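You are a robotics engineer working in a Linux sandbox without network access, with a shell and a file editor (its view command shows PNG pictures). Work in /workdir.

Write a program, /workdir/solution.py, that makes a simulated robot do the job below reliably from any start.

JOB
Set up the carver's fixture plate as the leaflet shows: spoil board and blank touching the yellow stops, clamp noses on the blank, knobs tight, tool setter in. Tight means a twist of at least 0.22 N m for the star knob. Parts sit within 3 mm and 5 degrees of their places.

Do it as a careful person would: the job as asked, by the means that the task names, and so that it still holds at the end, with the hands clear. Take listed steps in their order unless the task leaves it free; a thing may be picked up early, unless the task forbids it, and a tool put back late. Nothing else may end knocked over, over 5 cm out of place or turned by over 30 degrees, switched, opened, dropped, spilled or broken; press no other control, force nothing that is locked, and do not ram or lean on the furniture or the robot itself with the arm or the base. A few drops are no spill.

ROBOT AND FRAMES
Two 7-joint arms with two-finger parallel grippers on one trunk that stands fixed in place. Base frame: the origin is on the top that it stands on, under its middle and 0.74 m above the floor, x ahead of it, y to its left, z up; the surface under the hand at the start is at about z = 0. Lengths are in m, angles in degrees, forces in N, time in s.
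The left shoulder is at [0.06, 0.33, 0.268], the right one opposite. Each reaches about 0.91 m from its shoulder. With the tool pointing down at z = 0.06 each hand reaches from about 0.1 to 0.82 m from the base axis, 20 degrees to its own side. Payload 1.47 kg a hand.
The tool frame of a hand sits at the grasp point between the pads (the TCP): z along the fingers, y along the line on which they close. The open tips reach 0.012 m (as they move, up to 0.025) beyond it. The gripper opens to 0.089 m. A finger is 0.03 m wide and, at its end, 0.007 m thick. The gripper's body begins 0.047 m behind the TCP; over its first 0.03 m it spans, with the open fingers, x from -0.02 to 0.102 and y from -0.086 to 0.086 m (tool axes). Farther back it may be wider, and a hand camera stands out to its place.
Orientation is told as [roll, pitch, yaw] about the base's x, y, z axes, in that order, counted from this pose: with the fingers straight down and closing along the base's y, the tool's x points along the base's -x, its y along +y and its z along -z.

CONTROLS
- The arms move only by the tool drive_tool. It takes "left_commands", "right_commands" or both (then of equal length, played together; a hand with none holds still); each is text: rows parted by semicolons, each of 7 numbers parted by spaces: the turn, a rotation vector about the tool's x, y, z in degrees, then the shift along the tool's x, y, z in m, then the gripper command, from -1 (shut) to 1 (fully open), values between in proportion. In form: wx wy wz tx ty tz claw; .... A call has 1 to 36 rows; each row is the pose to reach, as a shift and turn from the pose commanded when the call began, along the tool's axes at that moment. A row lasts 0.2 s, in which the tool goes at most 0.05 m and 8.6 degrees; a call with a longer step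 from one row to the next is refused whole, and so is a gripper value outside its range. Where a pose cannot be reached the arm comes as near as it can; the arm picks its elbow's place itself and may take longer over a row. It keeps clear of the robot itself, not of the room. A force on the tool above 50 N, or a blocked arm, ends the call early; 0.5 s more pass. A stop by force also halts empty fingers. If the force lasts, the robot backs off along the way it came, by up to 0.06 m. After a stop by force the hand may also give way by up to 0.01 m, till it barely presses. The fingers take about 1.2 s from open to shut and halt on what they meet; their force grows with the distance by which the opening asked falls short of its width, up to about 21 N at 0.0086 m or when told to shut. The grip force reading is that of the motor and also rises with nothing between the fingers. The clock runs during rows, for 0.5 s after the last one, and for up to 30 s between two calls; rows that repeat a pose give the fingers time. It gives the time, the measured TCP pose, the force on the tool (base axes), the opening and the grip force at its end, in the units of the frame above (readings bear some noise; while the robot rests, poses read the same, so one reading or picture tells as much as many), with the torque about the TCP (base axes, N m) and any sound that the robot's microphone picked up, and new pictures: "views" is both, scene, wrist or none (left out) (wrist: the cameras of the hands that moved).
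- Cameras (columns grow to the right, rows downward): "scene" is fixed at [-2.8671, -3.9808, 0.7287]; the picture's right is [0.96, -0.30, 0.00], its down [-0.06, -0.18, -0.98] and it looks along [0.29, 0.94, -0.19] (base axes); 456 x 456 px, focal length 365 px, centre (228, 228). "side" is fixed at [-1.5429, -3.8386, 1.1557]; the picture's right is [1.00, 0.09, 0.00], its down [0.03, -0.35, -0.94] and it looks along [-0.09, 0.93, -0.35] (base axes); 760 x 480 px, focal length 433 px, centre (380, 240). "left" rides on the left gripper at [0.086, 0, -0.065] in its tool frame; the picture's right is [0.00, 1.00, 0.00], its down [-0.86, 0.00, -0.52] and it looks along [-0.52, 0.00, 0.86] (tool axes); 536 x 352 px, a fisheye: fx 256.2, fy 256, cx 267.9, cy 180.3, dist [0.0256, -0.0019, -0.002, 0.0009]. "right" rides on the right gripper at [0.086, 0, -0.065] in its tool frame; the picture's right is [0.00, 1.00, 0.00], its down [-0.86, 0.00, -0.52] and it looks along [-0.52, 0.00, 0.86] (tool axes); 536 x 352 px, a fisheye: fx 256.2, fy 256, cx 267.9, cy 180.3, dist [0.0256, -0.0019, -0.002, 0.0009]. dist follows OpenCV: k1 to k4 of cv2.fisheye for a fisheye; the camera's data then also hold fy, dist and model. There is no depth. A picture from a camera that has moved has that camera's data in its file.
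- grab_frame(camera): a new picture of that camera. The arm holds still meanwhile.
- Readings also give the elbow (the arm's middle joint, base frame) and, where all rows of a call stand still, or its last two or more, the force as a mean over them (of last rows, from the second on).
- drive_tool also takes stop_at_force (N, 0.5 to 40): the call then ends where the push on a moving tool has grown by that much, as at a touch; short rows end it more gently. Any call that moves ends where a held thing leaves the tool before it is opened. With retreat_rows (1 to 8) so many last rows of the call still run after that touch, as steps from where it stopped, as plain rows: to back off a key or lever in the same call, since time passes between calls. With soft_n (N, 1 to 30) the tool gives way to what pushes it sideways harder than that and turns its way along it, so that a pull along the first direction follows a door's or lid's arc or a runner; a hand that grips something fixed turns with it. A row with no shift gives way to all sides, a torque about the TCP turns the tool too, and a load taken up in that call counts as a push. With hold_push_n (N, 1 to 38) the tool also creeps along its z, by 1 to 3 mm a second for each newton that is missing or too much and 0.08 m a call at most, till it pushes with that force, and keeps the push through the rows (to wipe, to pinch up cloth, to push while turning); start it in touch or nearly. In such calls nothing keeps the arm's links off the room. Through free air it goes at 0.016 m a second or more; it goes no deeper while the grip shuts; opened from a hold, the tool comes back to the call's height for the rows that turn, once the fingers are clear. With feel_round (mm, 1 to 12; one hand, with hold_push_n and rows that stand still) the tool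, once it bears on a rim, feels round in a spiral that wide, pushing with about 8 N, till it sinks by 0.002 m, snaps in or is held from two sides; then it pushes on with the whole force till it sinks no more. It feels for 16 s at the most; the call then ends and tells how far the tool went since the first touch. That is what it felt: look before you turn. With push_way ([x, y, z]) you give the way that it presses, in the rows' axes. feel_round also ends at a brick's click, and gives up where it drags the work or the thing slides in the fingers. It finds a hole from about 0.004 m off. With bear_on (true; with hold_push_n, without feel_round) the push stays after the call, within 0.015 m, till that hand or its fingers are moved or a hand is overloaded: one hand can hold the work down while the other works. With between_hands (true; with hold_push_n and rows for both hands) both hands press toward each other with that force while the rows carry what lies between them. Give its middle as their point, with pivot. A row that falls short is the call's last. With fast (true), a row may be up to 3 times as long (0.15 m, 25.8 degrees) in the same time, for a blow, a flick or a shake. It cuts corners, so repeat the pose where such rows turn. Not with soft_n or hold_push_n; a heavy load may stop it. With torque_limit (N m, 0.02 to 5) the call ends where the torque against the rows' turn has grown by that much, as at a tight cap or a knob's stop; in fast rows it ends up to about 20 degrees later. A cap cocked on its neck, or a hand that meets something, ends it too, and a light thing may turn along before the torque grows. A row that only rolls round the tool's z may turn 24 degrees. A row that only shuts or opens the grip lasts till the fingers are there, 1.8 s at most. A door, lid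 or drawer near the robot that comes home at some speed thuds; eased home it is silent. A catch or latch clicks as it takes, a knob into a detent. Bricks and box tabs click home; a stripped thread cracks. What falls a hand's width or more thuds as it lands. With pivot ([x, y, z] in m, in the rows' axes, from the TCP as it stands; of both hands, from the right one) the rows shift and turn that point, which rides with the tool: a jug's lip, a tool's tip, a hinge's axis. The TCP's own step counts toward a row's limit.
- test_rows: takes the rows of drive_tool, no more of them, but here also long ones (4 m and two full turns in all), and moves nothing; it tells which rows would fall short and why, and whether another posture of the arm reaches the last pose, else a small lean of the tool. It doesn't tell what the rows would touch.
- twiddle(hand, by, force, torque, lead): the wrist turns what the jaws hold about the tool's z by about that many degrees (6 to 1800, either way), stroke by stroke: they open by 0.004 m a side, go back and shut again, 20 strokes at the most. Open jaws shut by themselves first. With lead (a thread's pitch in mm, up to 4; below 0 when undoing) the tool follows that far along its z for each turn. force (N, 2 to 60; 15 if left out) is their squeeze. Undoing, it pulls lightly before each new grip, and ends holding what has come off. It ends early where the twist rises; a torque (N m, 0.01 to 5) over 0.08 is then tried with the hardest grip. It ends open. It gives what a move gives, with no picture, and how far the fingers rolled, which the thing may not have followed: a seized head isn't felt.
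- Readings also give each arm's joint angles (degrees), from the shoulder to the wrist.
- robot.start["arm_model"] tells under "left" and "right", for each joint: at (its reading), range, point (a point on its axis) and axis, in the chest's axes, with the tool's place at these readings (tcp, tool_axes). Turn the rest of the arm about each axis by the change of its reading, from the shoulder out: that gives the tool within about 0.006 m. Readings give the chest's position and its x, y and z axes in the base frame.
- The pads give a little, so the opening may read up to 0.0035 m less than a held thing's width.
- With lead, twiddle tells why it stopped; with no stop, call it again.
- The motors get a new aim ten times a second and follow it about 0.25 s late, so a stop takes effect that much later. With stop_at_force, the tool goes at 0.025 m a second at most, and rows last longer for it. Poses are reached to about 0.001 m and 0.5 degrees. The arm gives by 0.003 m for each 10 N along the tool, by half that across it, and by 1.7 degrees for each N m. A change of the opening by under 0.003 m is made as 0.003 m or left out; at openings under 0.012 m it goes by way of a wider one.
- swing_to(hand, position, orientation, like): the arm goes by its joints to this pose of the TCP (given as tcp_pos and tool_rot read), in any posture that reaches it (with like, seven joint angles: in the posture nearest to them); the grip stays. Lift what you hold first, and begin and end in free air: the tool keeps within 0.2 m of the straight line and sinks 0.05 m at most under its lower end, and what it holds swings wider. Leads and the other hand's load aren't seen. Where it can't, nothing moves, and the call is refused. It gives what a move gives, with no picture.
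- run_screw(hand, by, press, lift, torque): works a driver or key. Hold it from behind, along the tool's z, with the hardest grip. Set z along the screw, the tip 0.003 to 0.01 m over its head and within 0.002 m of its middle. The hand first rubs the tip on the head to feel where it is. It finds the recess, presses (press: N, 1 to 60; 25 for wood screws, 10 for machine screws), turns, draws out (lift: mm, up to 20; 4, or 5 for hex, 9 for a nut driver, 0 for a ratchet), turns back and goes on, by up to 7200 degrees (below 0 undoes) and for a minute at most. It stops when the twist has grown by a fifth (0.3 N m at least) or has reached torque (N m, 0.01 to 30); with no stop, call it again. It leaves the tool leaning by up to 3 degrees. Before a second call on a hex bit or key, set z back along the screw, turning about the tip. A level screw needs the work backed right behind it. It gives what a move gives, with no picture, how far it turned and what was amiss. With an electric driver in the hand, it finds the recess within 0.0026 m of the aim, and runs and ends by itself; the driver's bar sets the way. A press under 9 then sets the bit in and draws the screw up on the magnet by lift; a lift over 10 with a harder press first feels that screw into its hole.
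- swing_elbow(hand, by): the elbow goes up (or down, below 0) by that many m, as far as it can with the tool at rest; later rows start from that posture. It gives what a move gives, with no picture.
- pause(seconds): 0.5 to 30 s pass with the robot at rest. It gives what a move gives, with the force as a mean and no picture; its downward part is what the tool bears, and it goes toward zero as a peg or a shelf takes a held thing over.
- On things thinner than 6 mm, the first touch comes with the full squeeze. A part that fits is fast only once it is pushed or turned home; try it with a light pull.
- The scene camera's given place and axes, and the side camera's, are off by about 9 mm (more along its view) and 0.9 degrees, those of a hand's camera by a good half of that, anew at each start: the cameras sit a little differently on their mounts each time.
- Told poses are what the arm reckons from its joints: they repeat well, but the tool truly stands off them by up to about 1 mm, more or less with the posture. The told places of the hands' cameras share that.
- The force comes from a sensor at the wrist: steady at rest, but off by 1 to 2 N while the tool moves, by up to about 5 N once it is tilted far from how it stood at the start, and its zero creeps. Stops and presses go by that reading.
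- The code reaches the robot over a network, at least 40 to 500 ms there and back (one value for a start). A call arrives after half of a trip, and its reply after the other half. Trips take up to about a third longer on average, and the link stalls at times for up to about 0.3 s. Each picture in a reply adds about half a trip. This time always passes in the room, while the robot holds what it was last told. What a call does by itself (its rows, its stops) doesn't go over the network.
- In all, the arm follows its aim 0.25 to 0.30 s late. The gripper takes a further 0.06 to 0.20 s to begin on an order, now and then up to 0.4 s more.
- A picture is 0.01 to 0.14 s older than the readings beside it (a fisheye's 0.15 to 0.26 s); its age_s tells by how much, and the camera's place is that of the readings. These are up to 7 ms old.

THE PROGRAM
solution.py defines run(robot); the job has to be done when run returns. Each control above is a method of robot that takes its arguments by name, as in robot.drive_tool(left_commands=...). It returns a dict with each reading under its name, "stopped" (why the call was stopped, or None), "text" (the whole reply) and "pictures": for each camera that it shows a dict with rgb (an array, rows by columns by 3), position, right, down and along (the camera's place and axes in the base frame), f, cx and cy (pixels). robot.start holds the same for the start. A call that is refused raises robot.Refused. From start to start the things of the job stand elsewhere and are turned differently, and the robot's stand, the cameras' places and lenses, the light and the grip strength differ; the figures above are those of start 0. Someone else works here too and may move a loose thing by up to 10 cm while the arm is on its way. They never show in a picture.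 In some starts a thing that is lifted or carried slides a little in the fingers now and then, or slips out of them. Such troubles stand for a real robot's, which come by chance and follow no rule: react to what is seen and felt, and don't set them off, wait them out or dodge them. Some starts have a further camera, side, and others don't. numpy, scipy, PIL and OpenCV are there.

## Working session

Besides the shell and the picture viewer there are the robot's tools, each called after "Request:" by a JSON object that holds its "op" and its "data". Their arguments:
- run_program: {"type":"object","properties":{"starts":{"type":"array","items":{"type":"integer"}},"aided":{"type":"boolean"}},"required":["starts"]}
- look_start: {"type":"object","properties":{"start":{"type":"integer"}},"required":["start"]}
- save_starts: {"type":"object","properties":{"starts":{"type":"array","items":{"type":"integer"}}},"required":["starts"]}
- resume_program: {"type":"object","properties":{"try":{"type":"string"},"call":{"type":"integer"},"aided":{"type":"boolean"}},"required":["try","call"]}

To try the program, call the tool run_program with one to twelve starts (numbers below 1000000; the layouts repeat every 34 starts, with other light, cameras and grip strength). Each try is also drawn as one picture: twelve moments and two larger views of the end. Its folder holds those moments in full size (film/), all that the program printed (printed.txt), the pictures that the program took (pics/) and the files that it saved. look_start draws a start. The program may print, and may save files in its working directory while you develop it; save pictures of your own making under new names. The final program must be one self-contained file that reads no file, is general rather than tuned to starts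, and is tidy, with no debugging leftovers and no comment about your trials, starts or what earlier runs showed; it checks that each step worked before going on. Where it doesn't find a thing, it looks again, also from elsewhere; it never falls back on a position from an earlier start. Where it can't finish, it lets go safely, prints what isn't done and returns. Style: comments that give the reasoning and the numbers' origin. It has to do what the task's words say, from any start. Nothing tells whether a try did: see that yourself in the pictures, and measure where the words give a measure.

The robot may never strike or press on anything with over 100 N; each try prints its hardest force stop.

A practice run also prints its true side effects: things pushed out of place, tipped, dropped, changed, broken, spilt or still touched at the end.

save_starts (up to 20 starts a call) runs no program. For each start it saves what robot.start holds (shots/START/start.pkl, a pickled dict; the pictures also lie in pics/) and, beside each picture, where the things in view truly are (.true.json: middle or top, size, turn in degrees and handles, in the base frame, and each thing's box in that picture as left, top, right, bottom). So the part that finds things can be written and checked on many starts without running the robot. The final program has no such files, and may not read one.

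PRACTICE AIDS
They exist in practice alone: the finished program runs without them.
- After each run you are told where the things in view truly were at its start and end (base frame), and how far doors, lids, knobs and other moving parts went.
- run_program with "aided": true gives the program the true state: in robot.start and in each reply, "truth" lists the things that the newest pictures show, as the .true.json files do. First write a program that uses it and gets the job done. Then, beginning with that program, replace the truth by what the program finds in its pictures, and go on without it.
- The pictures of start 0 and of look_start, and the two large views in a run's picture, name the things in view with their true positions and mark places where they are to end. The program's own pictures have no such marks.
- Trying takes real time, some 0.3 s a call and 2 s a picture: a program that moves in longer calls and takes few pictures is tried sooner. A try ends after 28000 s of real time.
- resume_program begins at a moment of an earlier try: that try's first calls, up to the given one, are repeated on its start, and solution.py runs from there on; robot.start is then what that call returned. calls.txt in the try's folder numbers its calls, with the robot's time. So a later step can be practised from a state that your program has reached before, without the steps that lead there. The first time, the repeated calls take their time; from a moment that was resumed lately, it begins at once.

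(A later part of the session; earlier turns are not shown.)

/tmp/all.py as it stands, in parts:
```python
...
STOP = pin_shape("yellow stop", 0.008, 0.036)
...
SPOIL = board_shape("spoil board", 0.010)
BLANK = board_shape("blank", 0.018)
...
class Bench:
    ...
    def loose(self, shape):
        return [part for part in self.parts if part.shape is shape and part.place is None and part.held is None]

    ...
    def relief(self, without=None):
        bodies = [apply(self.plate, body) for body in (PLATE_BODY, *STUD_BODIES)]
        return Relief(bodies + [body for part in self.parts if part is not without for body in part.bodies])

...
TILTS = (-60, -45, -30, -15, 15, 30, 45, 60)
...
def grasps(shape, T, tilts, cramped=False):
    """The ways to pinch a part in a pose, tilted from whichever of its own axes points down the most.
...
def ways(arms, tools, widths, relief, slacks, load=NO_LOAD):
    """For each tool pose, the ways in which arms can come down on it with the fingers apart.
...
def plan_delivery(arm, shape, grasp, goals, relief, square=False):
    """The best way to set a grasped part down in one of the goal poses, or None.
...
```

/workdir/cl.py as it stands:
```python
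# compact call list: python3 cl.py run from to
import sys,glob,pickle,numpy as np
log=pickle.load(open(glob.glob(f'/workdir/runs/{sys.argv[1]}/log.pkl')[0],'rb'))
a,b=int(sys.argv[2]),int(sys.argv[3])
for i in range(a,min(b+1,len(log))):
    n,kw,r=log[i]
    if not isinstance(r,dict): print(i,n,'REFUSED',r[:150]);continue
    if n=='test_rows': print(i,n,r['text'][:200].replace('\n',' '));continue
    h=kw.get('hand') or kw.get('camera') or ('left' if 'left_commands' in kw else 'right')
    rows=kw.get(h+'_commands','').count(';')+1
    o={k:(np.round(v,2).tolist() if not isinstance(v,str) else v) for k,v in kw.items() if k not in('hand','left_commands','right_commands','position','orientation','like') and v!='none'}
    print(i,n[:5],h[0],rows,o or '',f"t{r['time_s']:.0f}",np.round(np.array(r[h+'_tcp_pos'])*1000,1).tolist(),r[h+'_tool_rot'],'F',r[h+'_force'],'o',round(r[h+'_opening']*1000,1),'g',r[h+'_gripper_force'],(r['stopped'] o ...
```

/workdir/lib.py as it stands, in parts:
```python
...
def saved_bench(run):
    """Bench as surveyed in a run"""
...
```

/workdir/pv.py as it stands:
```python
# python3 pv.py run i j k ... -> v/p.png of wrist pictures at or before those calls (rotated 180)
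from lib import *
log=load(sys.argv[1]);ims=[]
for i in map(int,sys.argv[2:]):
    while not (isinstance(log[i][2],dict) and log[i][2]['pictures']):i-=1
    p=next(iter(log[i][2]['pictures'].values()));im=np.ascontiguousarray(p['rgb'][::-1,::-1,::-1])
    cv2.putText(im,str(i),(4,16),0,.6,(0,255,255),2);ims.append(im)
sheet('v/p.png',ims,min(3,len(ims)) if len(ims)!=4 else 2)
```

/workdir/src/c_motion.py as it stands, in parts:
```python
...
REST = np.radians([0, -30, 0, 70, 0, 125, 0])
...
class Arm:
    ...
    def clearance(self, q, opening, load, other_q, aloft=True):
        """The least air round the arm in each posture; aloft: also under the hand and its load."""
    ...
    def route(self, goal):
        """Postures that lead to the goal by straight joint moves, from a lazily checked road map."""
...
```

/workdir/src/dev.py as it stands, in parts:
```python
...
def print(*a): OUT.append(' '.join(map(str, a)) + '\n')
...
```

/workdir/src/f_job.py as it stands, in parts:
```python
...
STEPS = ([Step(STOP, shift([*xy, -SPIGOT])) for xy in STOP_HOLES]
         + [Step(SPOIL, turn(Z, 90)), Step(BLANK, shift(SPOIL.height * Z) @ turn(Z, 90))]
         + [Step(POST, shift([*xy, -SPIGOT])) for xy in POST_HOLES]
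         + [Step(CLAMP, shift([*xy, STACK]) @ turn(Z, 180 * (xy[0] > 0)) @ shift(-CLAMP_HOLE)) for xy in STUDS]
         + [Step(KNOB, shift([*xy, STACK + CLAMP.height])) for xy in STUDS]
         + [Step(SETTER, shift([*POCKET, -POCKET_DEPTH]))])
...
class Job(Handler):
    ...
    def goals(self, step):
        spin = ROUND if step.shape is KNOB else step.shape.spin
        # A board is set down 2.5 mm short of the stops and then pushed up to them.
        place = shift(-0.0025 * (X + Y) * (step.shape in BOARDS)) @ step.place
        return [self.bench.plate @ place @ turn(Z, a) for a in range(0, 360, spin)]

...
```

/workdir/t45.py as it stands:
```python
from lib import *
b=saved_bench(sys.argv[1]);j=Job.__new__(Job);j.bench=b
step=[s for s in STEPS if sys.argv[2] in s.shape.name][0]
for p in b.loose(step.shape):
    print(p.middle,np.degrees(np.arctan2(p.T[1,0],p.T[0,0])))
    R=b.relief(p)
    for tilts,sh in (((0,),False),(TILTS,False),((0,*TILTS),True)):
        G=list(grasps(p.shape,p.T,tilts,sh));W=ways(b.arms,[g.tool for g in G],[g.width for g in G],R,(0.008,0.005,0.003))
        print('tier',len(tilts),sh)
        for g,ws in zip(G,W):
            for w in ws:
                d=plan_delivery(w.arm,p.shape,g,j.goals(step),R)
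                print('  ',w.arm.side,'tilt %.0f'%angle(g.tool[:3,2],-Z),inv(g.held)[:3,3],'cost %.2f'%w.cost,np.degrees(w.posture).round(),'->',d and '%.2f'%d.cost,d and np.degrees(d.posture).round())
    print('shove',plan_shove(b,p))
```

```bash
cd /workdir && export OMP_NUM_THREADS=1; python3 fin.py '017_*'; grep -h "feel\|push\|board \[" runs/017_start13/dev.txt | cut -c1-150; cut -c1-200 runs/017_start2/dev.txt | grep -v check| head -30; python3 t45.py 017_start2 stop | cut -c1-160 | tail -32
```

```text
017_start13  y0 y0 y2 boa(-0.2,0.9,0) bla(-0.2,0.9,0)
017_start2   y0 y0
017_start24  y1 y1 y3 boa(1.0,0.9,0) bla(1.0,0.9,0)
017_start27  y0 y0 y0
[149] board [ 0.12   0.504 -0.156]
[158]    feel 0.0 0.1251 0.1586
[159]    feel 0.33 0.1258 0.159
[160]    feel 0.67 0.93 0.1091
[161]    feel 1.0 0.93 0.0593
[162]    feel 1.33 1.62 -0.021
[163]    feel 1.67 1.62 -0.0911
[164]    feel 2.0 2.03 -0.0901
[165]    feel 2.33 1.82 -0.0303
[166]    feel 2.67 2.73 2.08
[167]    feel 3.0 3.13 3.27
[169] push [0. 1. 0.] -2.63 8.0
[176]    feel 0.0 -0.3386 0.1208
[177]    feel 0.33 -0.3386 0.1006
[178]    feel 0.67 0.5608 0.2906
[179]    feel 1.0 1.36 1.03
[180]    feel 1.33 1.46 1.17
[181]    feel 1.67 1.66 0.3208
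[182]    feel 2.0 1.66 0.1808
[183]    feel 2.33 1.56 2.98
[185] push [1. 0. 0.] -1.06 8.34
[205] board [ 0.416  0.537 -0.48 ]
[214]    feel 0.0 -0.5748 -0.1007
[215]    feel 0.33 0.4251 -0.111
[216]    feel 0.67 0.4251 -0.111
[217]    feel 1.0 1.42 0.0499
[218]    feel 1.33 1.12 -0.0714
[219]    feel 1.67 1.53 -0.1211
[220]    feel 2.0 2.02 0.3576
[221]    feel 2.33 2.22 -0.0205
[222]    feel 2.67 2.83 2.12
[223]    feel 3.0 2.63 0.77
[224]    feel 3.33 2.93 2.87
[226] push [0. 1. 0.] -2.43 7.95
[233]    feel 0.0 -0.3379 0.0705
[234]    feel 0.33 0.4608 0.1998
[235]    feel 0.67 0.5621 -0.0197
[236]    feel 1.0 1.06 -0.0195
[237]    feel 1.33 1.37 -0.1088
[238]    feel 1.67 1.56 0.4598
[239]    feel 2.0 1.46 0.0108
[240]    feel 2.33 1.76 2.4
[241]    feel 2.67 1.86 4.41
[243] push [1. 0. 0.] -1.36 8.69
[29] surveyed; missing {}
[38] grip yellow stop left tilt 0 open 0.016 at [0.306 0.444 0.018] fit [0.401 0.107 0.078] 0.1601 0.65565056 q [-26, -15, 1, 169, 1, 26, -34]
[42] in hand [-1.23 -0.08  0.98] -1.15 0.2608 0.211 
[42] plate [ 0.83 -0.16  0.03]
[45] insert [0. 0. 0.] [-0.31  0.04 11.17] [ 0.2 -0.4  0.2]
[47] insert [1.2 0.  0. ] [ 0.99 -0.56 11.27] [-0.6  0.1  0.2]
[49] insert [0.6  1.04 0.  ] [ 1.49  0.34 11.57] [-0.6 -0.4  0.4]
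[51] insert [-0.6   1.04  0.  ] [-0.106 -0.357 -0.133] [ 0.3 -0.5  0.7]
[70] grip yellow stop left tilt 0 open 0.016 at [0.451 0.186 0.018] fit [-0.323 -0.029  0.098] 0.2403 0.71498644 q [15, 10, 5, 140, -1, 30, -47]
[74] in hand [-1.43  0.02  0.97] -1.7 0.1947 0.1679 
[74] plate [ 0.68 -0.71 -0.07]
[77] insert [0. 0. 0.] [ 0.27 -0.66 11.85] [-0.2 -0.4  0.3]
[79] insert [1.2 0.  0. ] [ 1.07  0.74 13.45] [-0.1  0.2  0.5]
[81] insert [0.6  1.04 0.  ] [ 0.17  1.44 13.55] [0.1 0.2 0.1]
[83] insert [-0.6   1.04  0.  ] [-1.03  1.84 13.25] [0.2 0.2 0.8]
[85] insert [-1.2  0.   0. ] [-0.73 -0.56 11.95] [ 0.  -0.6  0.3]
[87] insert [-0.6  -1.04  0.  ] [-0.43 -0.86  0.45] [0.2 0.3 0.5]
yellow stop: no hand can get at it.
yellow stop: no hand can get at it.
yellow stop: no hand can get at it.
yellow stop: no hand can get at it.
yellow stop: no hand can get at it.
yellow stop: no hand can get at it.
yellow stop: no hand can get at it.
yellow stop: no hand can get at it.
yellow stop: no hand can get at it.
yellow stop: no hand can get at it.
yellow stop: no hand can get at it.
yellow stop: no hand can get at it.
yellow stop: no hand can get at it.
   right tilt 0 [0.01   0.     0.0444] cost 0.60 [53. 40.  1. 76. -1. 64. 86.] -> 0.89 [ 68.  48.  -3.  60.   3.  73. -71.]
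   left tilt 0 [-0.01    0.      0.0444] cost 0.56 [ 21.  -0.  -0. 135.  -0.  46. -11.] -> 0.86 [  1. -34.   5. 161.   3.  53.  63.]
   right tilt 0 [-0.01    0.      0.0444] cost 0.63 [49. 41.  5. 75. -4. 64. 85.] -> 0.91 [68. 51. -5. 55.  4. 74. 64.]
   left tilt 15 [0.0158 0.     0.0477] cost 1.00 [ 45. -14. -28. 153.  -7.  26.  -8.] -> 1.16 [  -2.  -34.   -4.  161.   15.   56. -105.]
   right tilt 15 [0.0158 0.     0.0477] cost 0.86 [ 59.  40.  -0.  77. -17.  64.  98.] -> 1.05 [ 64.  32.   3.  90.   2.  43. -11.]
   left tilt 0 [-0.01   -0.      0.0444] cost 1.39 [109.  21. -91. 133.  28.  50. 148.] -> 0.85 [  3. -35.   2. 162.   2.  53. -86.]
   right tilt 0 [-0.01   -0.      0.0444] cost 0.64 [ 47.  41.   7.  75.  -5.  64. -94.] -> 0.89 [ 68.  48.  -3.  60.   3.  73. -71.]
   left tilt 0 [ 0.01   -0.      0.0444] cost 1.41 [ 118.   21. -100.  137.   28.   50.  147.] -> 0.86 [  1. -34.   5. 161.   3.  53.  63.]
   right tilt 0 [ 0.01   -0.      0.0444] cost 0.61 [ 52.  40.   3.  76.  -2.  64. -93.] -> 0.91 [68. 51. -5. 55.  4. 74. 64.]
   left tilt 15 [ 0.0158 -0.      0.0477] cost 1.50 [ 139.   25. -118.  150.   45.   35.  134.] -> 1.03 [ -5. -17.  10. 146.   5.  67.   2.]
   right tilt 15 [ 0.0158 -0.      0.0477] cost 0.87 [ 58.  40.   2.  77. -18.  65. -81.] -> 1.11 [59. 56.  4. 46. 11. 82. 74.]
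   left tilt 15 [-0.0158 -0.      0.0477] cost 1.55 [ 86.  29. -72. 117.  24.  70. 151.] -> 1.16 [  -2.  -34.   -4.  161.   15.   56. -105.]
   right tilt 15 [-0.0158 -0.      0.0477] cost 0.85 [  43.   44.    5.   70.   12.   70. -106.] -> 1.05 [ 64.  32.   3.  90.   2.  43. -11.]
   left tilt 30 [-0.0206 -0.      0.043 ] cost 1.91 [ 75.  44. -66.  99.  27.  92. 147.] -> None None
   right tilt 30 [-0.0206 -0.      0.043 ] cost 1.29 [  24.   53.   30.   64.    6.   75. -105.] -> None None
   left tilt 0 [0.01   0.     0.0444] cost 0.56 [ 20.  -4.  -0. 139.  -0.  45.   4.] -> 0.85 [  3. -35.   2. 162.   2.  53. -86.]
   right tilt 0 [0.01   0.     0.0444] cost 0.60 [53. 40.  1. 77. -1. 63. 71.] -> 0.89 [ 68.  48.  -3.  60.   3.  73. -71.]
   left tilt 0 [-0.01    0.      0.0444] cost 0.72 [ 19.  -0.   1. 135.  -0.  46.   4.] -> 0.86 [  1. -34.   5. 161.   3.  53.  63.]
   right tilt 0 [-0.01    0.      0.0444] cost 0.78 [49. 41.  5. 74. -4. 65. 71.] -> 0.91 [68. 51. -5. 55.  4. 74. 64.]
   left tilt 15 [0.0158 0.     0.0477] cost 1.24 [-102.   24.  120.  151.  -41.   32.   34.] -> 1.16 [  -2.  -34.   -4.  161.   15.   56. -105.]
   right tilt 15 [0.0158 0.     0.0477] cost 0.87 [ 61.  36.  -3.  85. -15.  57.  83.] -> 1.05 [ 64.  32.   3.  90.   2.  43. -11.]
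   left tilt 0 [-0.01   -0.      0.0444] cost 1.45 [ -67.   35.   92.  132.  -42.   58. -145.] -> 0.85 [  3. -35.   2. 162.   2.  53. -86.]
   right tilt 0 [-0.01   -0.      0.0444] cost 0.65 [  47.   41.    7.   74.   -5.   65. -109.] -> 0.89 [ 68.  48.  -3.  60.   3.  73. -71.]
   left tilt 0 [ 0.01   -0.      0.0444] cost 1.46 [ -73.   34.   98.  136.  -41.   57. -145.] -> 0.86 [  1. -34.   5. 161.   3.  53.  63.]
   right tilt 0 [ 0.01   -0.      0.0444] cost 0.62 [  51.   40.    3.   77.   -2.   63. -108.] -> 0.91 [68. 51. -5. 55.  4. 74. 64.]
   left tilt 15 [ 0.0158 -0.      0.0477] cost 1.57 [-103.   24.  121.  151.  -41.   32. -146.] -> 1.03 [ -5. -17.  10. 146.   5.  67.   2.]
   right tilt 15 [ 0.0158 -0.      0.0477] cost 0.87 [ 60.  36.  -1.  84. -16.  57. -96.] -> 1.11 [59. 56.  4. 46. 11. 82. 74.]
   left tilt 15 [-0.0158 -0.      0.0477] cost 1.61 [ -49.   38.   79.  116.  -35.   76. -149.] -> 1.16 [  -2.  -34.   -4.  161.   15.   56. -105.]
   right tilt 15 [-0.0158 -0.      0.0477] cost 0.86 [  37.   50.   17.   61.    1.   77. -114.] -> 1.05 [ 64.  32.   3.  90.   2.  43. -11.]
   left tilt 30 [-0.0206 -0.      0.043 ] cost 2.30 [ -35.   52.   74.   98.  -36.   98. -147.] -> None None
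   right tilt 30 [-0.0206 -0.      0.043 ] cost 1.87 [  37.   65.   14.   35.   14.   96. -119.] -> None None
shove None
```

```bash
cd /workdir && cut -c1-200 runs/017_start27/dev.txt | grep -v check| head -40; python3 cl.py 017_start2 100 163 | grep -i "wrist\|pic" | head -20
```

```text
[39] surveyed; missing {}
[50] grip yellow stop left tilt 0 open 0.016 at [0.586 0.299 0.018] fit [ 1.07 -0.23  0.05] 0.228 0.5849064 q [4, 26, -1, 115, 0, 40, -41]
[55] in hand [-0.76 -0.01  1.21] -0.0709 0.2211 0.1611 
[55] plate [0.027 0.335 0.029]
[58] insert [0. 0. 0.] [ 0.309 -0.163 -0.109] [ 0.6 -0.1  1.2]
[79] grip yellow stop right tilt 0 open 0.016 at [0.206 0.262 0.017] fit [0.455 0.205 0.06 ] 0.2554 0.66632265 q [72, 39, 5, 92, -4, 48, 42]
[83] in hand [-1.14 -0.01  0.95] -0.2587 0.1407 0.1036 
[83] plate [-0.32  -0.005 -0.19 ]
[86] insert [0. 0. 0.] [ 0.42   0.023 -0.215] [0.7 0.  0.7]
[108] grip blank right tilt 0 open 0.0559 at [0.29  0.299 0.008] fit [-0.001  0.173  0.248] 0.1899 0.99596035 q [67, 54, 5, 70, -5, 56, -18]
[114] in hand [ 3.04 -0.06  0.76] 0.262 0.1673 0.1439 
[117] lay by -0.2663 [0.29  0.299 0.009]
yellow stop: no hand can get at it.
[135] grip yellow stop right tilt 0 open 0.0156 at [0.342 0.163 0.008] fit [-1.23 -0.06  0.17] 0.1612 0.97458816 q [61, 34, -1, 104, 2, 41, -26]
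[140] in hand [-0.474 -0.039  0.372] 0.81 0.1632 0.1422 
[143] lay by -0.3179 [0.343 0.162 0.008]
[157] grip yellow stop right tilt 30 open 0.0156 at [ 0.481 -0.501  0.008] fit [-1.19 -0.14  0.25] 0.2674 0.6726327 q [-7, 38, -13, 98, -2, 74, -18]
[162] in hand [ 3.3   0.22 -0.73] 3.8 0.101 0.0603 
[165] lay by -1.18 [ 0.48  -0.501  0.008]
[178] grip yellow stop right tilt 0 open 0.0156 at [ 0.419 -0.502  0.018] fit [-0.026 -0.124  0.104] 0.1777 0.82643306 q [-28, 7, 2, 144, 0, 30, 86]
[182] in hand [-0.96 -0.08  0.78] -0.1705 0.1786 0.143 
[182] plate [ 0.087 -0.147 -0.043]
[185] insert [0. 0. 0.] [-0.291 -0.291 -0.159] [-0.2 -0.9  1. ]
[226] grip spoil board left tilt 30 open 0.0559 at [0.069 0.196 0.005] fit [-3.89 -0.12  0.02] 0.72 0.070650175 q [36, -15, 0, 173, 24, 50, 18]
spoil board: it does not sit in the fingers as planned.
spoil board: the left arm finds no free way.
spoil board: the left arm finds no free way.
spoil board: the left arm finds no free way.
spoil board: the left arm finds no free way.
spoil board: the left arm finds no free way.
spoil board: the left arm finds no free way.
spoil board: the left arm finds no free way.
spoil board: the left arm finds no free way.
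spoil board: the left arm finds no free way.
spoil board: the left arm finds no free way.
spoil board: the left arm finds no free way.
spoil board: the left arm finds no free way.
spoil board: the left arm finds no free way.
Giving up: the spoil board could not be put in its place.
Not done: spoil board, blank.
101 drive l 2 {'views': 'wrist'} t233 [303.7, 370.4, 129.0] [0.1, 0.0, -119.9] F [0.5, 0.3, 0.1] o 39.5 g 0.1  
103 drive l 2 {'views': 'wrist'} t242 [302.6, 340.0, 129.8] [0.1, 0.1, 120.0] F [0.4, 0.2, 0.1] o 39.5 g 0.1  
105 drive l 2 {'views': 'wrist'} t245 [302.6, 340.0, 129.8] [0.1, 0.1, 120.0] F [0.3, 0.4, 0.0] o 39.5 g 0.0  
107 drive l 2 {'views': 'wrist'} t255 [294.7, 372.7, 129.2] [0.0, 0.0, -90.0] F [0.4, 0.1, 0.0] o 39.5 g 0.1  
109 drive l 2 {'views': 'wrist'} t263 [279.3, 346.8, 129.6] [-0.1, 0.0, 30.2] F [0.4, 0.4, 0.2] o 39.5 g 0.0  
111 drive l 2 {'views': 'wrist'} t266 [279.3, 346.8, 129.6] [-0.1, 0.0, 30.2] F [0.4, 0.3, 0.1] o 39.5 g 0.1  
113 drive l 2 {'views': 'wrist'} t275 [310.0, 346.9, 129.2] [0.0, -0.1, 149.9] F [0.4, 0.4, 0.3] o 39.5 g 0.1  
115 drive l 2 {'views': 'wrist'} t278 [310.0, 346.9, 129.2] [0.0, -0.1, 149.9] F [0.5, 0.4, 0.1] o 39.5 g 0.2  
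117 drive l 2 {'views': 'wrist'} t287 [294.9, 372.6, 128.9] [-0.1, 0.1, -90.2] F [0.5, 0.1, 0.1] o 39.5 g 0.1  
119 drive l 2 {'views': 'wrist'} t290 [294.9, 372.6, 128.9] [-0.1, 0.1, -90.2] F [0.6, 0.2, 0.3] o 39.5 g 0.0  
121 drive l 2 {'views': 'wrist'} t301 [295.1, 337.8, 129.0] [0.0, 0.2, 90.0] F [0.4, 0.2, 0.1] o 39.5 g 0.1  
123 drive l 2 {'views': 'wrist'} t304 [295.1, 337.8, 129.0] [0.0, 0.2, 90.0] F [0.4, 0.3, 0.0] o 39.5 g 0.0  
125 drive l 2 {'views': 'wrist'} t313 [309.5, 364.1, 129.3] [0.1, -0.2, -150.0] F [0.5, 0.0, 0.0] o 39.5 g 0.0  
127 drive l 2 {'views': 'wrist'} t316 [309.5, 364.1, 129.3] [0.1, -0.2, -150.0] F [0.5, 0.1, 0.2] o 39.5 g 0.1  
129 drive l 2 {'views': 'wrist'} t326 [285.7, 340.0, 129.4] [-0.2, 0.0, 59.9] F [0.3, 0.3, 0.2] o 39.5 g 0.1  
131 drive l 2 {'views': 'wrist'} t329 [285.7, 339.9, 129.4] [-0.2, 0.0, 59.9] F [0.4, 0.3, 0.2] o 39.5 g 0.0  
133 drive l 2 {'views': 'wrist'} t340 [285.9, 370.5, 129.2] [0.0, 0.1, -59.9] F [0.2, 0.0, 0.2] o 39.5 g 0.1  
135 drive l 2 {'views': 'wrist'} t344 [285.9, 370.5, 129.2] [0.0, 0.1, -59.9] F [0.3, 0.0, 0.2] o 39.5 g 0.0  
137 drive l 2 {'views': 'wrist'} t352 [311.8, 354.5, 129.2] [0.0, -0.1, 179.9] F [0.3, 0.2, 0.3] o 39.5 g 0.1  
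139 drive l 2 {'views': 'wrist'} t356 [311.8, 354.5, 129.2] [0.0, -0.1, 179.9] F [0.1, 0.3, 0.2] o 39.5 g 0.1  
```

```bash
cd /workdir && export OMP_NUM_THREADS=1; python3 pv.py 017_start2 101 107 121 137; python3 - <<'E'
from lib import *
b=saved_bench('017_start2');print(b.plate[:3,3])
for p in b.parts:print(p.shape.name,p.middle,round(p.lean),p.T[:3,2].round(2),round(p.misfit,2))
E
python3 t37.py 2 stop | tail -8
```

```text
[0.3319 0.1978 0.018 ]
yellow stop [0.3062 0.445  0.018 ] 0 [-0.  0.  1.] 0.17
yellow stop [0.2943 0.3554 0.008 ] 90 [-0.84  0.55 -0.  ] 0.51
red heel post [0.4273 0.668  0.0205] 0 [-0.  0.  1.] 0.03
post block [0.4523 0.4738 0.01  ] 0 [0. 0. 1.] 0.12
spoil board [0.1551 0.5076 0.0051] 0 [0. 0. 1.] 0.11
blank [0.3601 0.4642 0.0091] 0 [-0. -0.  1.] 0.43
red heel post [0.1852 0.2979 0.0206] 0 [-0. -0.  1.] 0.13
strap clamp [ 0.2253 -0.1612  0.0049] 0 [ 0. -0.  1.] 0.19
star knob [0.229  0.0223 0.0115] 0 [0. 0. 1.] 0.24
star knob [0.1595 0.1794 0.0115] 0 [ 0. -0.  1.] 0.11
tool setter [0.0752 0.0724 0.0155] 0 [-0.  0.  1.] 0.16
yellow stop [0.4504 0.1867 0.018 ] 0 [ 0. -0.  1.] 0.06
red heel post [0.4625 0.1027 0.0204] 0 [0. 0. 1.] 0.25
strap clamp [ 0.4303 -0.0373  0.005 ] 0 [0. 0. 1.] 0.29
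star knob [ 0.3784 -0.2865  0.0115] 0 [0. 0. 1.] 0.08
strap clamp [ 0.3937 -0.2015  0.005 ] 0 [ 0. -0.  1.] 0.21
star knob [ 0.379  -0.286   0.0115] 0 -156 axis [0. 0. 1.]
post block [0.4526 0.473  0.01  ] 0 90 axis [0. 0. 1.]
yellow stop [0.306 0.445 0.018] 0 left tilt 0 width 0.016 True
yellow stop [0.451 0.188 0.018] 0 left tilt 0 width 0.016 True
blank [0.359 0.463 0.009] 0 left tilt 0 width 0.056 False
yellow stop [0.295 0.356 0.008] 90 left tilt 0 width 0.016 False
yellow stop [ 0.32  -0.04   0.008] 90 left tilt 30 width 0.016 False
yellow stop [ 0.18  -0.06   0.018] 0 right tilt 0 width 0.016 True
```

View /workdir/v/p.png

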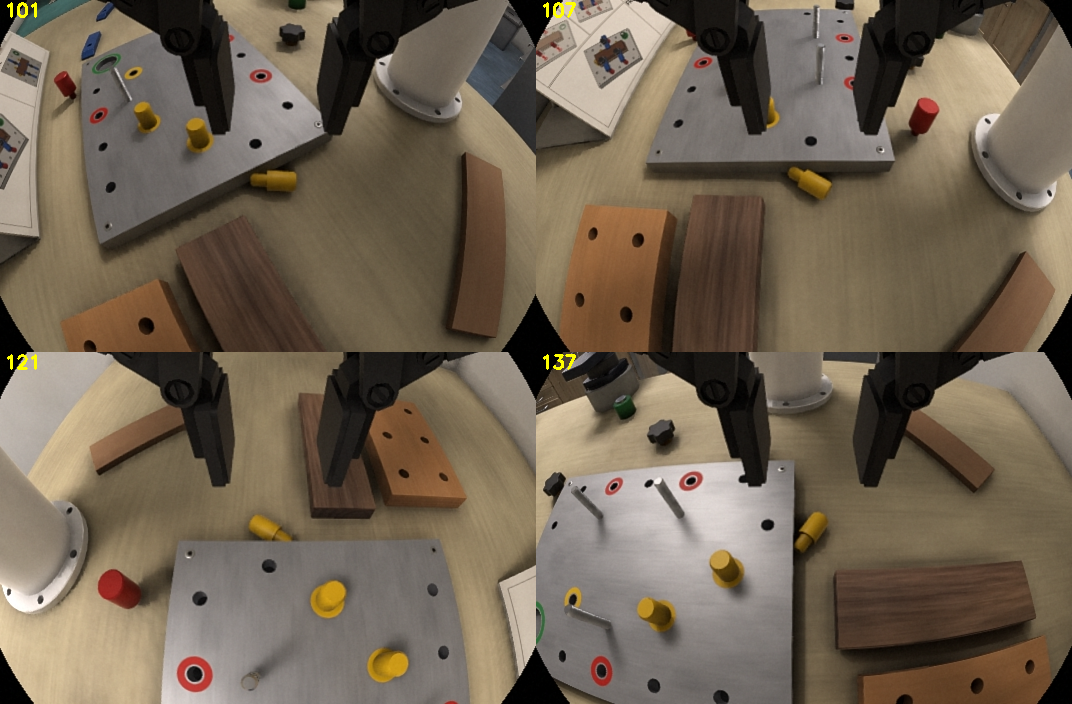

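```bash
cd /workdir && export OMP_NUM_THREADS=1; python3 cl.py 017_start27 205 245 j | cut -c1-220; python3 pv.py 017_start27 $(python3 cl.py 017_start27 212 240 | grep wrist | cut -d' ' -f1 | tail -4)
```

```text
205 swing r 1  t488 [393.3, -17.3, 440.8] [-12.8, -5.7, -169.9] F [-0.2, -0.1, 0.2] o 71.4 g 0.0   [43.1, -1.6, -7.4, 84.9, 13.8, 96.1, 27.7]
206 swing r 1  t490 [258.0, -329.6, 641.4] [0.0, 14.9, -179.8] F [-0.2, 0.0, 0.6] o 71.4 g 0.0   [0.2, -29.8, 0.0, 69.8, -0.1, 125.1, 0.0]
207 swing l 1  t494 [230.4, 296.4, 332.4] [-11.7, -15.3, -46.1] F [-0.6, -0.3, 0.8] o 39.5 g 0.0   [-39.0, -64.1, 9.3, 144.0, 26.3, 108.0, 103.2]
208 swing l 1  t496 [-69.0, 438.1, 390.8] [-11.7, 1.8, 77.2] F [0.0, 0.0, 0.6] o 39.5 g 0.1   [-98.9, -54.0, -21.2, 125.7, -9.0, 114.3, 143.7]
209 swing l 1  t499 [-294.5, 221.7, 413.0] [-8.1, 4.0, 44.6] F [0.5, -0.3, 0.2] o 39.5 g 0.2   [-105.7, -42.4, -50.4, 101.4, -40.1, 111.9, 65.0]
210 swing l 1  t502 [33.7, 195.5, 127.9] [0.2, 59.7, -177.4] F [-0.4, -0.4, 0.9] o 39.5 g 0.1   [-100.5, 40.7, -103.6, 161.7, 1.6, 80.8, 134.0]
211 drive l 2  t503 [33.5, 195.6, 128.0] [0.0, 59.8, -177.7] F [-0.6, -0.4, 0.8] o 71.4 g 0.0   [-100.5, 40.6, -103.5, 161.6, 1.6, 80.8, 134.0]
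212 drive l 2 {'views': 'wrist'} t505 [33.5, 195.6, 128.0] [0.0, 59.8, -177.7] F [-0.5, -0.6, 0.7] o 71.4 g 0.0   [-100.5, 40.6, -103.5, 161.6, 1.6, 80.8, 134.0]
213 swing l 1  t510 [-336.2, 174.1, 222.2] [-0.8, 1.8, 90.4] F [0.0, -0.5, 0.7] o 71.4 g 0.0   [-99.0, 27.1, -110.0, 125.2, 25.6, 66.7, 48.5]
214 swing l 1  t512 [-249.4, 298.2, 159.2] [-27.2, -14.9, 76.9] F [-0.3, -0.4, 1.1] o 71.4 g 0.2   [-101.6, 6.6, -87.9, 127.7, 7.8, 83.1, 58.9]
215 swing l 1  t513 [-182.8, 338.1, 208.5] [-38.3, -15.9, 57.5] F [-0.1, -0.1, 0.5] o 71.4 g 0.0   [-106.2, -16.8, -63.1, 129.6, -12.4, 100.0, 71.9]
216 swing l 1  t515 [-130.8, 228.0, 411.4] [-20.7, 37.6, 52.4] F [-0.3, -0.3, 0.4] o 71.4 g 0.0   [-115.4, -60.3, -14.4, 134.1, -50.3, 132.4, 94.4]
217 swing l 1  t517 [-0.6, 415.6, 382.2] [-15.7, 14.0, 6.1] F [0.1, -0.2, 0.8] o 71.4 g 0.0   [-74.4, -59.2, -6.2, 132.0, -15.8, 125.8, 104.2]
218 swing l 1  t519 [189.1, 312.1, 402.8] [-16.2, -10.5, -40.1] F [-0.3, -0.2, 1.0] o 71.4 g 0.1   [-31.1, -58.2, 1.1, 129.7, 18.2, 119.5, 115.2]
219 swing l 1  t522 [142.0, 199.9, 128.8] [0.0, -30.2, -177.7] F [0.1, -0.1, 0.7] o 71.4 g 0.0   [33.1, -38.9, -0.7, 167.5, 16.7, 77.4, 27.5]
220 drive l 2 {'views': 'wrist'} t523 [142.0, 199.9, 128.7] [0.0, -30.1, -177.5] F [-0.2, -0.5, 0.8] o 71.4 g 0.0   [33.0, -39.0, -0.7, 167.5, 16.8, 77.4, 27.6]
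221 swing l 1  t527 [142.9, 199.0, 128.6] [0.0, -30.2, -177.6] F [-0.3, -0.3, 0.9] o 71.4 g 0.1   [33.1, -38.5, -0.6, 167.3, 16.8, 77.2, 27.6]
222 test_rows every row is in reach
223 drive l 20 {'stop_at_force': 8} t532 [143.0, 200.1, 35.8] [0.0, -30.2, -177.6] F [-0.4, -0.3, 1.2] o 71.4 g 0.1   [35.6, -17.5, -0.1, 172.6, 23.0, 51.9, 19.2]
224 drive l 5 {'stop_at_force': 8} t534 [142.5, 199.0, 28.1] [0.0, -30.2, -177.6] F [-0.3, -0.2, 0.9] o 71.4 g 0.1   [36.2, -15.0, 0.0, 172.6, 24.3, 49.6, 18.3]
225 drive l 2  t536 [142.6, 199.1, 28.2] [0.0, -30.2, -177.5] F [-0.5, -0.2, 1.3] o 55.9 g 26.8   [36.2, -15.1, 0.0, 172.6, 24.3, 49.6, 18.4]
226 drive l 2 {'views': 'wrist'} t537 [142.6, 199.1, 28.2] [0.0, -30.2, -177.5] F [-0.4, -0.4, 1.2] o 55.9 g 26.7   [36.2, -15.1, 0.0, 172.6, 24.3, 49.6, 18.4]
227 drive l 2  t539 [142.5, 199.1, 28.2] [0.0, -30.2, -177.5] F [-0.5, -0.4, 0.9] o 63.8 g 0.0   [36.2, -15.1, 0.0, 172.6, 24.3, 49.6, 18.4]
228 drive l 5  t541 [142.5, 199.6, 129.8] [0.0, -30.0, -177.5] F [-0.1, -0.3, 0.8] o 63.8 g 0.0   [33.7, -39.2, -1.3, 167.4, 16.4, 77.4, 28.1]
229 drive l 2  t542 [142.4, 199.5, 129.6] [-0.1, -30.2, -177.5] F [-0.3, -0.1, 0.8] o 63.8 g 0.1   [33.7, -38.9, -1.4, 167.3, 16.4, 77.4, 28.0]
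230 drive l 2 {'views': 'wrist'} t544 [142.4, 199.5, 129.7] [-0.1, -30.1, -177.5] F [-0.3, -0.3, 0.8] o 63.8 g 0.0   [33.7, -38.9, -1.4, 167.3, 16.4, 77.4, 28.0]
231 swing l 1  t549 [-6.6, 193.4, 128.8] [-0.2, -30.1, 2.3] F [-0.7, -0.4, 1.0] o 63.8 g 0.1   [139.5, -40.3, 3.0, 168.3, -16.0, 77.2, -29.4]
232 drive l 2  t550 [-6.6, 193.3, 128.8] [-0.2, -30.0, 2.4] F [-0.9, -0.4, 1.1] o 71.8 g 0.0   [139.4, -40.3, 2.9, 168.3, -15.9, 77.2, -29.4]
233 drive l 2 {'views': 'wrist'} t552 [-6.6, 193.3, 128.8] [-0.2, -30.0, 2.4] F [-0.8, -0.4, 0.9] o 71.8 g 0.1   [139.4, -40.3, 2.9, 168.3, -15.9, 77.2, -29.4]
234 drive l 2  t556 [-6.6, 193.3, 128.8] [-0.2, -30.0, 2.4] F [-0.8, -0.3, 1.1] o 71.8 g 0.0   [139.4, -40.3, 2.9, 168.3, -15.9, 77.2, -29.4]
235 drive l 2 {'views': 'wrist'} t557 [-6.6, 193.3, 128.8] [-0.2, -30.0, 2.4] F [-0.9, -0.4, 0.8] o 71.8 g 0.0   [139.4, -40.3, 2.9, 168.3, -15.9, 77.2, -29.4]
236 drive l 2  t561 [-6.6, 193.3, 128.8] [-0.2, -30.0, 2.4] F [-0.8, -0.4, 1.1] o 71.8 g 0.1   [139.4, -40.3, 2.9, 168.3, -15.9, 77.2, -29.4]
237 drive l 2 {'views': 'wrist'} t563 [-6.6, 193.3, 128.8] [-0.2, -30.0, 2.4] F [-0.9, -0.4, 0.8] o 71.8 g 0.1   [139.4, -40.3, 2.9, 168.3, -15.9, 77.2, -29.4]
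238 drive l 2  t567 [-6.6, 193.3, 128.8] [-0.2, -30.0, 2.4] F [-0.9, -0.3, 0.9] o 71.8 g 0.2   [139.4, -40.3, 2.9, 168.3, -15.9, 77.2, -29.4]
239 drive l 2 {'views': 'wrist'} t568 [-6.6, 193.3, 128.8] [-0.2, -30.0, 2.4] F [-0.9, -0.6, 0.8] o 71.8 g 0.1   [139.4, -40.3, 2.9, 168.3, -15.9, 77.2, -29.4]
240 drive l 2  t572 [-6.6, 193.4, 128.8] [-0.2, -30.0, 2.4] F [-0.8, -0.3, 0.9] o 71.8 g 0.0   [139.4, -40.3, 2.9, 168.3, -15.9, 77.2, -29.4]
241 drive l 2 {'views': 'wrist'} t573 [-6.6, 193.3, 128.8] [-0.2, -30.0, 2.4] F [-0.9, -0.4, 1.0] o 71.8 g 0.1   [139.4, -40.3, 2.9, 168.3, -15.9, 77.2, -29.4]
242 drive l 2  t577 [-6.6, 193.3, 128.8] [-0.2, -30.0, 2.4] F [-0.8, -0.4, 1.0] o 71.8 g 0.0   [139.4, -40.3, 2.9, 168.3, -15.9, 77.2, -29.4]
243 drive l 2 {'views': 'wrist'} t578 [-6.6, 193.3, 128.8] [-0.2, -30.0, 2.4] F [-0.6, -0.5, 1.0] o 71.8 g 0.0   [139.4, -40.3, 2.9, 168.3, -15.9, 77.2, -29.4]
244 drive l 2  t582 [-6.6, 193.3, 128.8] [-0.2, -30.0, 2.4] F [-0.7, -0.5, 1.0] o 71.8 g 0.0   [139.4, -40.3, 2.9, 168.3, -15.9, 77.2, -29.4]
245 drive l 2 {'views': 'wrist'} t584 [-6.6, 193.3, 128.8] [-0.2, -30.0, 2.4] F [-0.9, -0.4, 1.0] o 71.8 g 0.0   [139.4, -40.3, 2.9, 168.3, -15.9, 77.2, -29.4]
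```

View /workdir/v/p.png

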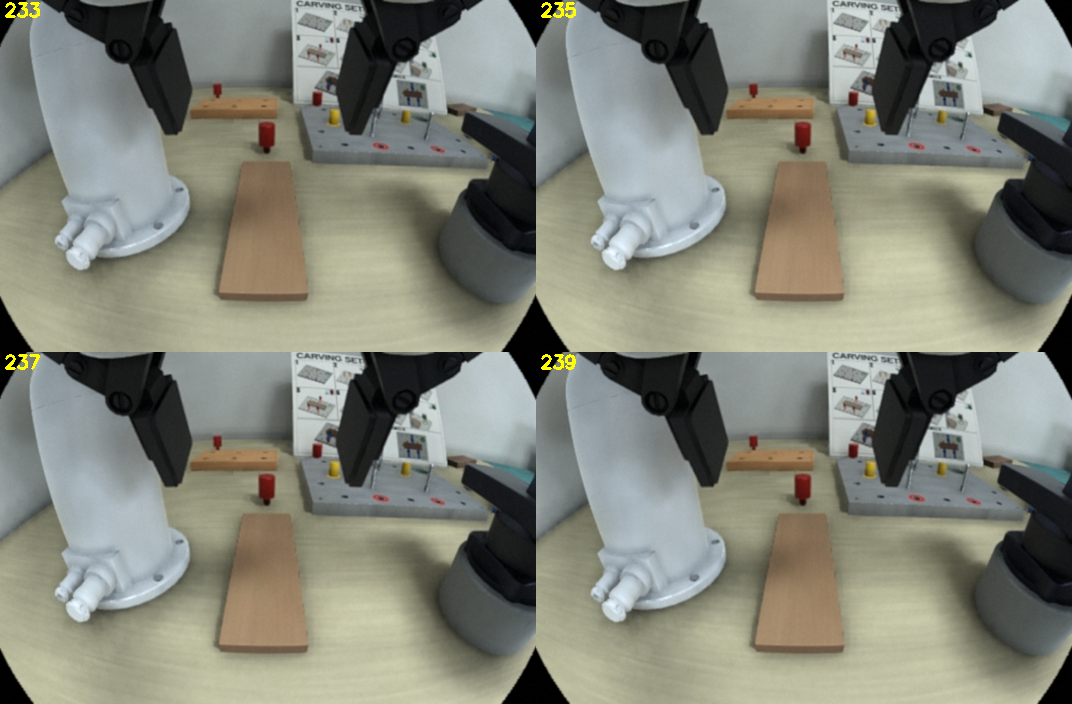

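```bash
cd /workdir && export OMP_NUM_THREADS=1; cat > t47.py <<'E'
from lib import *
b=saved_bench('017_start27');a=b.arms[0];a.q=np.radians([139.4, -40.3, 2.9, 168.3, -15.9, 77.2, -29.4]);a.opening=.0718
print(a.clearance(a.q[None],a.opening,a.load,REST))
for goal in (REST,np.radians([33.1, -38.9, -0.7, 167.5, 16.7, 77.4, 27.5])):
    print(a.clearance(np.linspace(a.q,goal,12),a.opening,a.load,REST))
    t=time.time()
    try:print(np.degrees(a.route(goal)).round())
    except Trouble as e:print(e)
    print(time.time()-t)
sp=b.loose(SPOIL)[0]
b.parts=[p for p in b.parts if p.shape not in (STOP,BLANK)]
R=b.relief(sp);j=Job.__new__(Job);j.bench=b
for g in grasps(SPOIL,sp.T,(0,*TILTS),True):
    for w in ways(b.arms,[g.tool],[g.width],R,(0.008,0.005,0.003))[0]:
        if w.arm is a:
            d=plan_delivery(w.arm,SPOIL,g,j.goals(STEPS[3]),R)
            print(np.degrees(w.posture).round(),w.cost,d and d.cost)
E
python3 t47.py; python3 pv.py 017_start27 220 226
```

```text
[0.0425]
[ 0.0425  0.0423  0.0047 -0.0185  0.0583  0.0638  0.0618  0.0631  0.0627  0.0622  0.0618  0.0614]
[[137. -54.   8. 169.   7.  65. -26.]
 [125. -45.  -2. 124.  -1. 100. -44.]
 [116. -45.  -6. 117.  -5. 109. -35.]
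 [  0. -30.   0.  70.   0. 125.   0.]]
0.7765071392059326
[0.0425 0.0396 0.0374 0.0336 0.0348 0.0308 0.0346 0.0349 0.0358 0.0374 0.0396 0.0362]
[[ 33. -39.  -1. 168.  17.  77.  28.]]
0.006169557571411133
[ -99.   38. -105.  162.   -0.   81.  136.] 2.7057982955888873 None
[-166.  -72.  -53.  167.  -47.  110.    6.] 2.3753344328904022 None
[-104.   36. -100.  157.    0.   82.  138.] 2.2850153446143024 None
[142. -41.  -0. 169. -17.  78. -28.] 0.9096827064447078 1.6626018724553586
[-108.   35.  -95.  153.    1.   84.  139.] 2.286616993243359 2.2831582559196524
[ 35. -39.  -2. 167.  16.  77.  28.] 1.0719794196153996 1.6626573188266733
```

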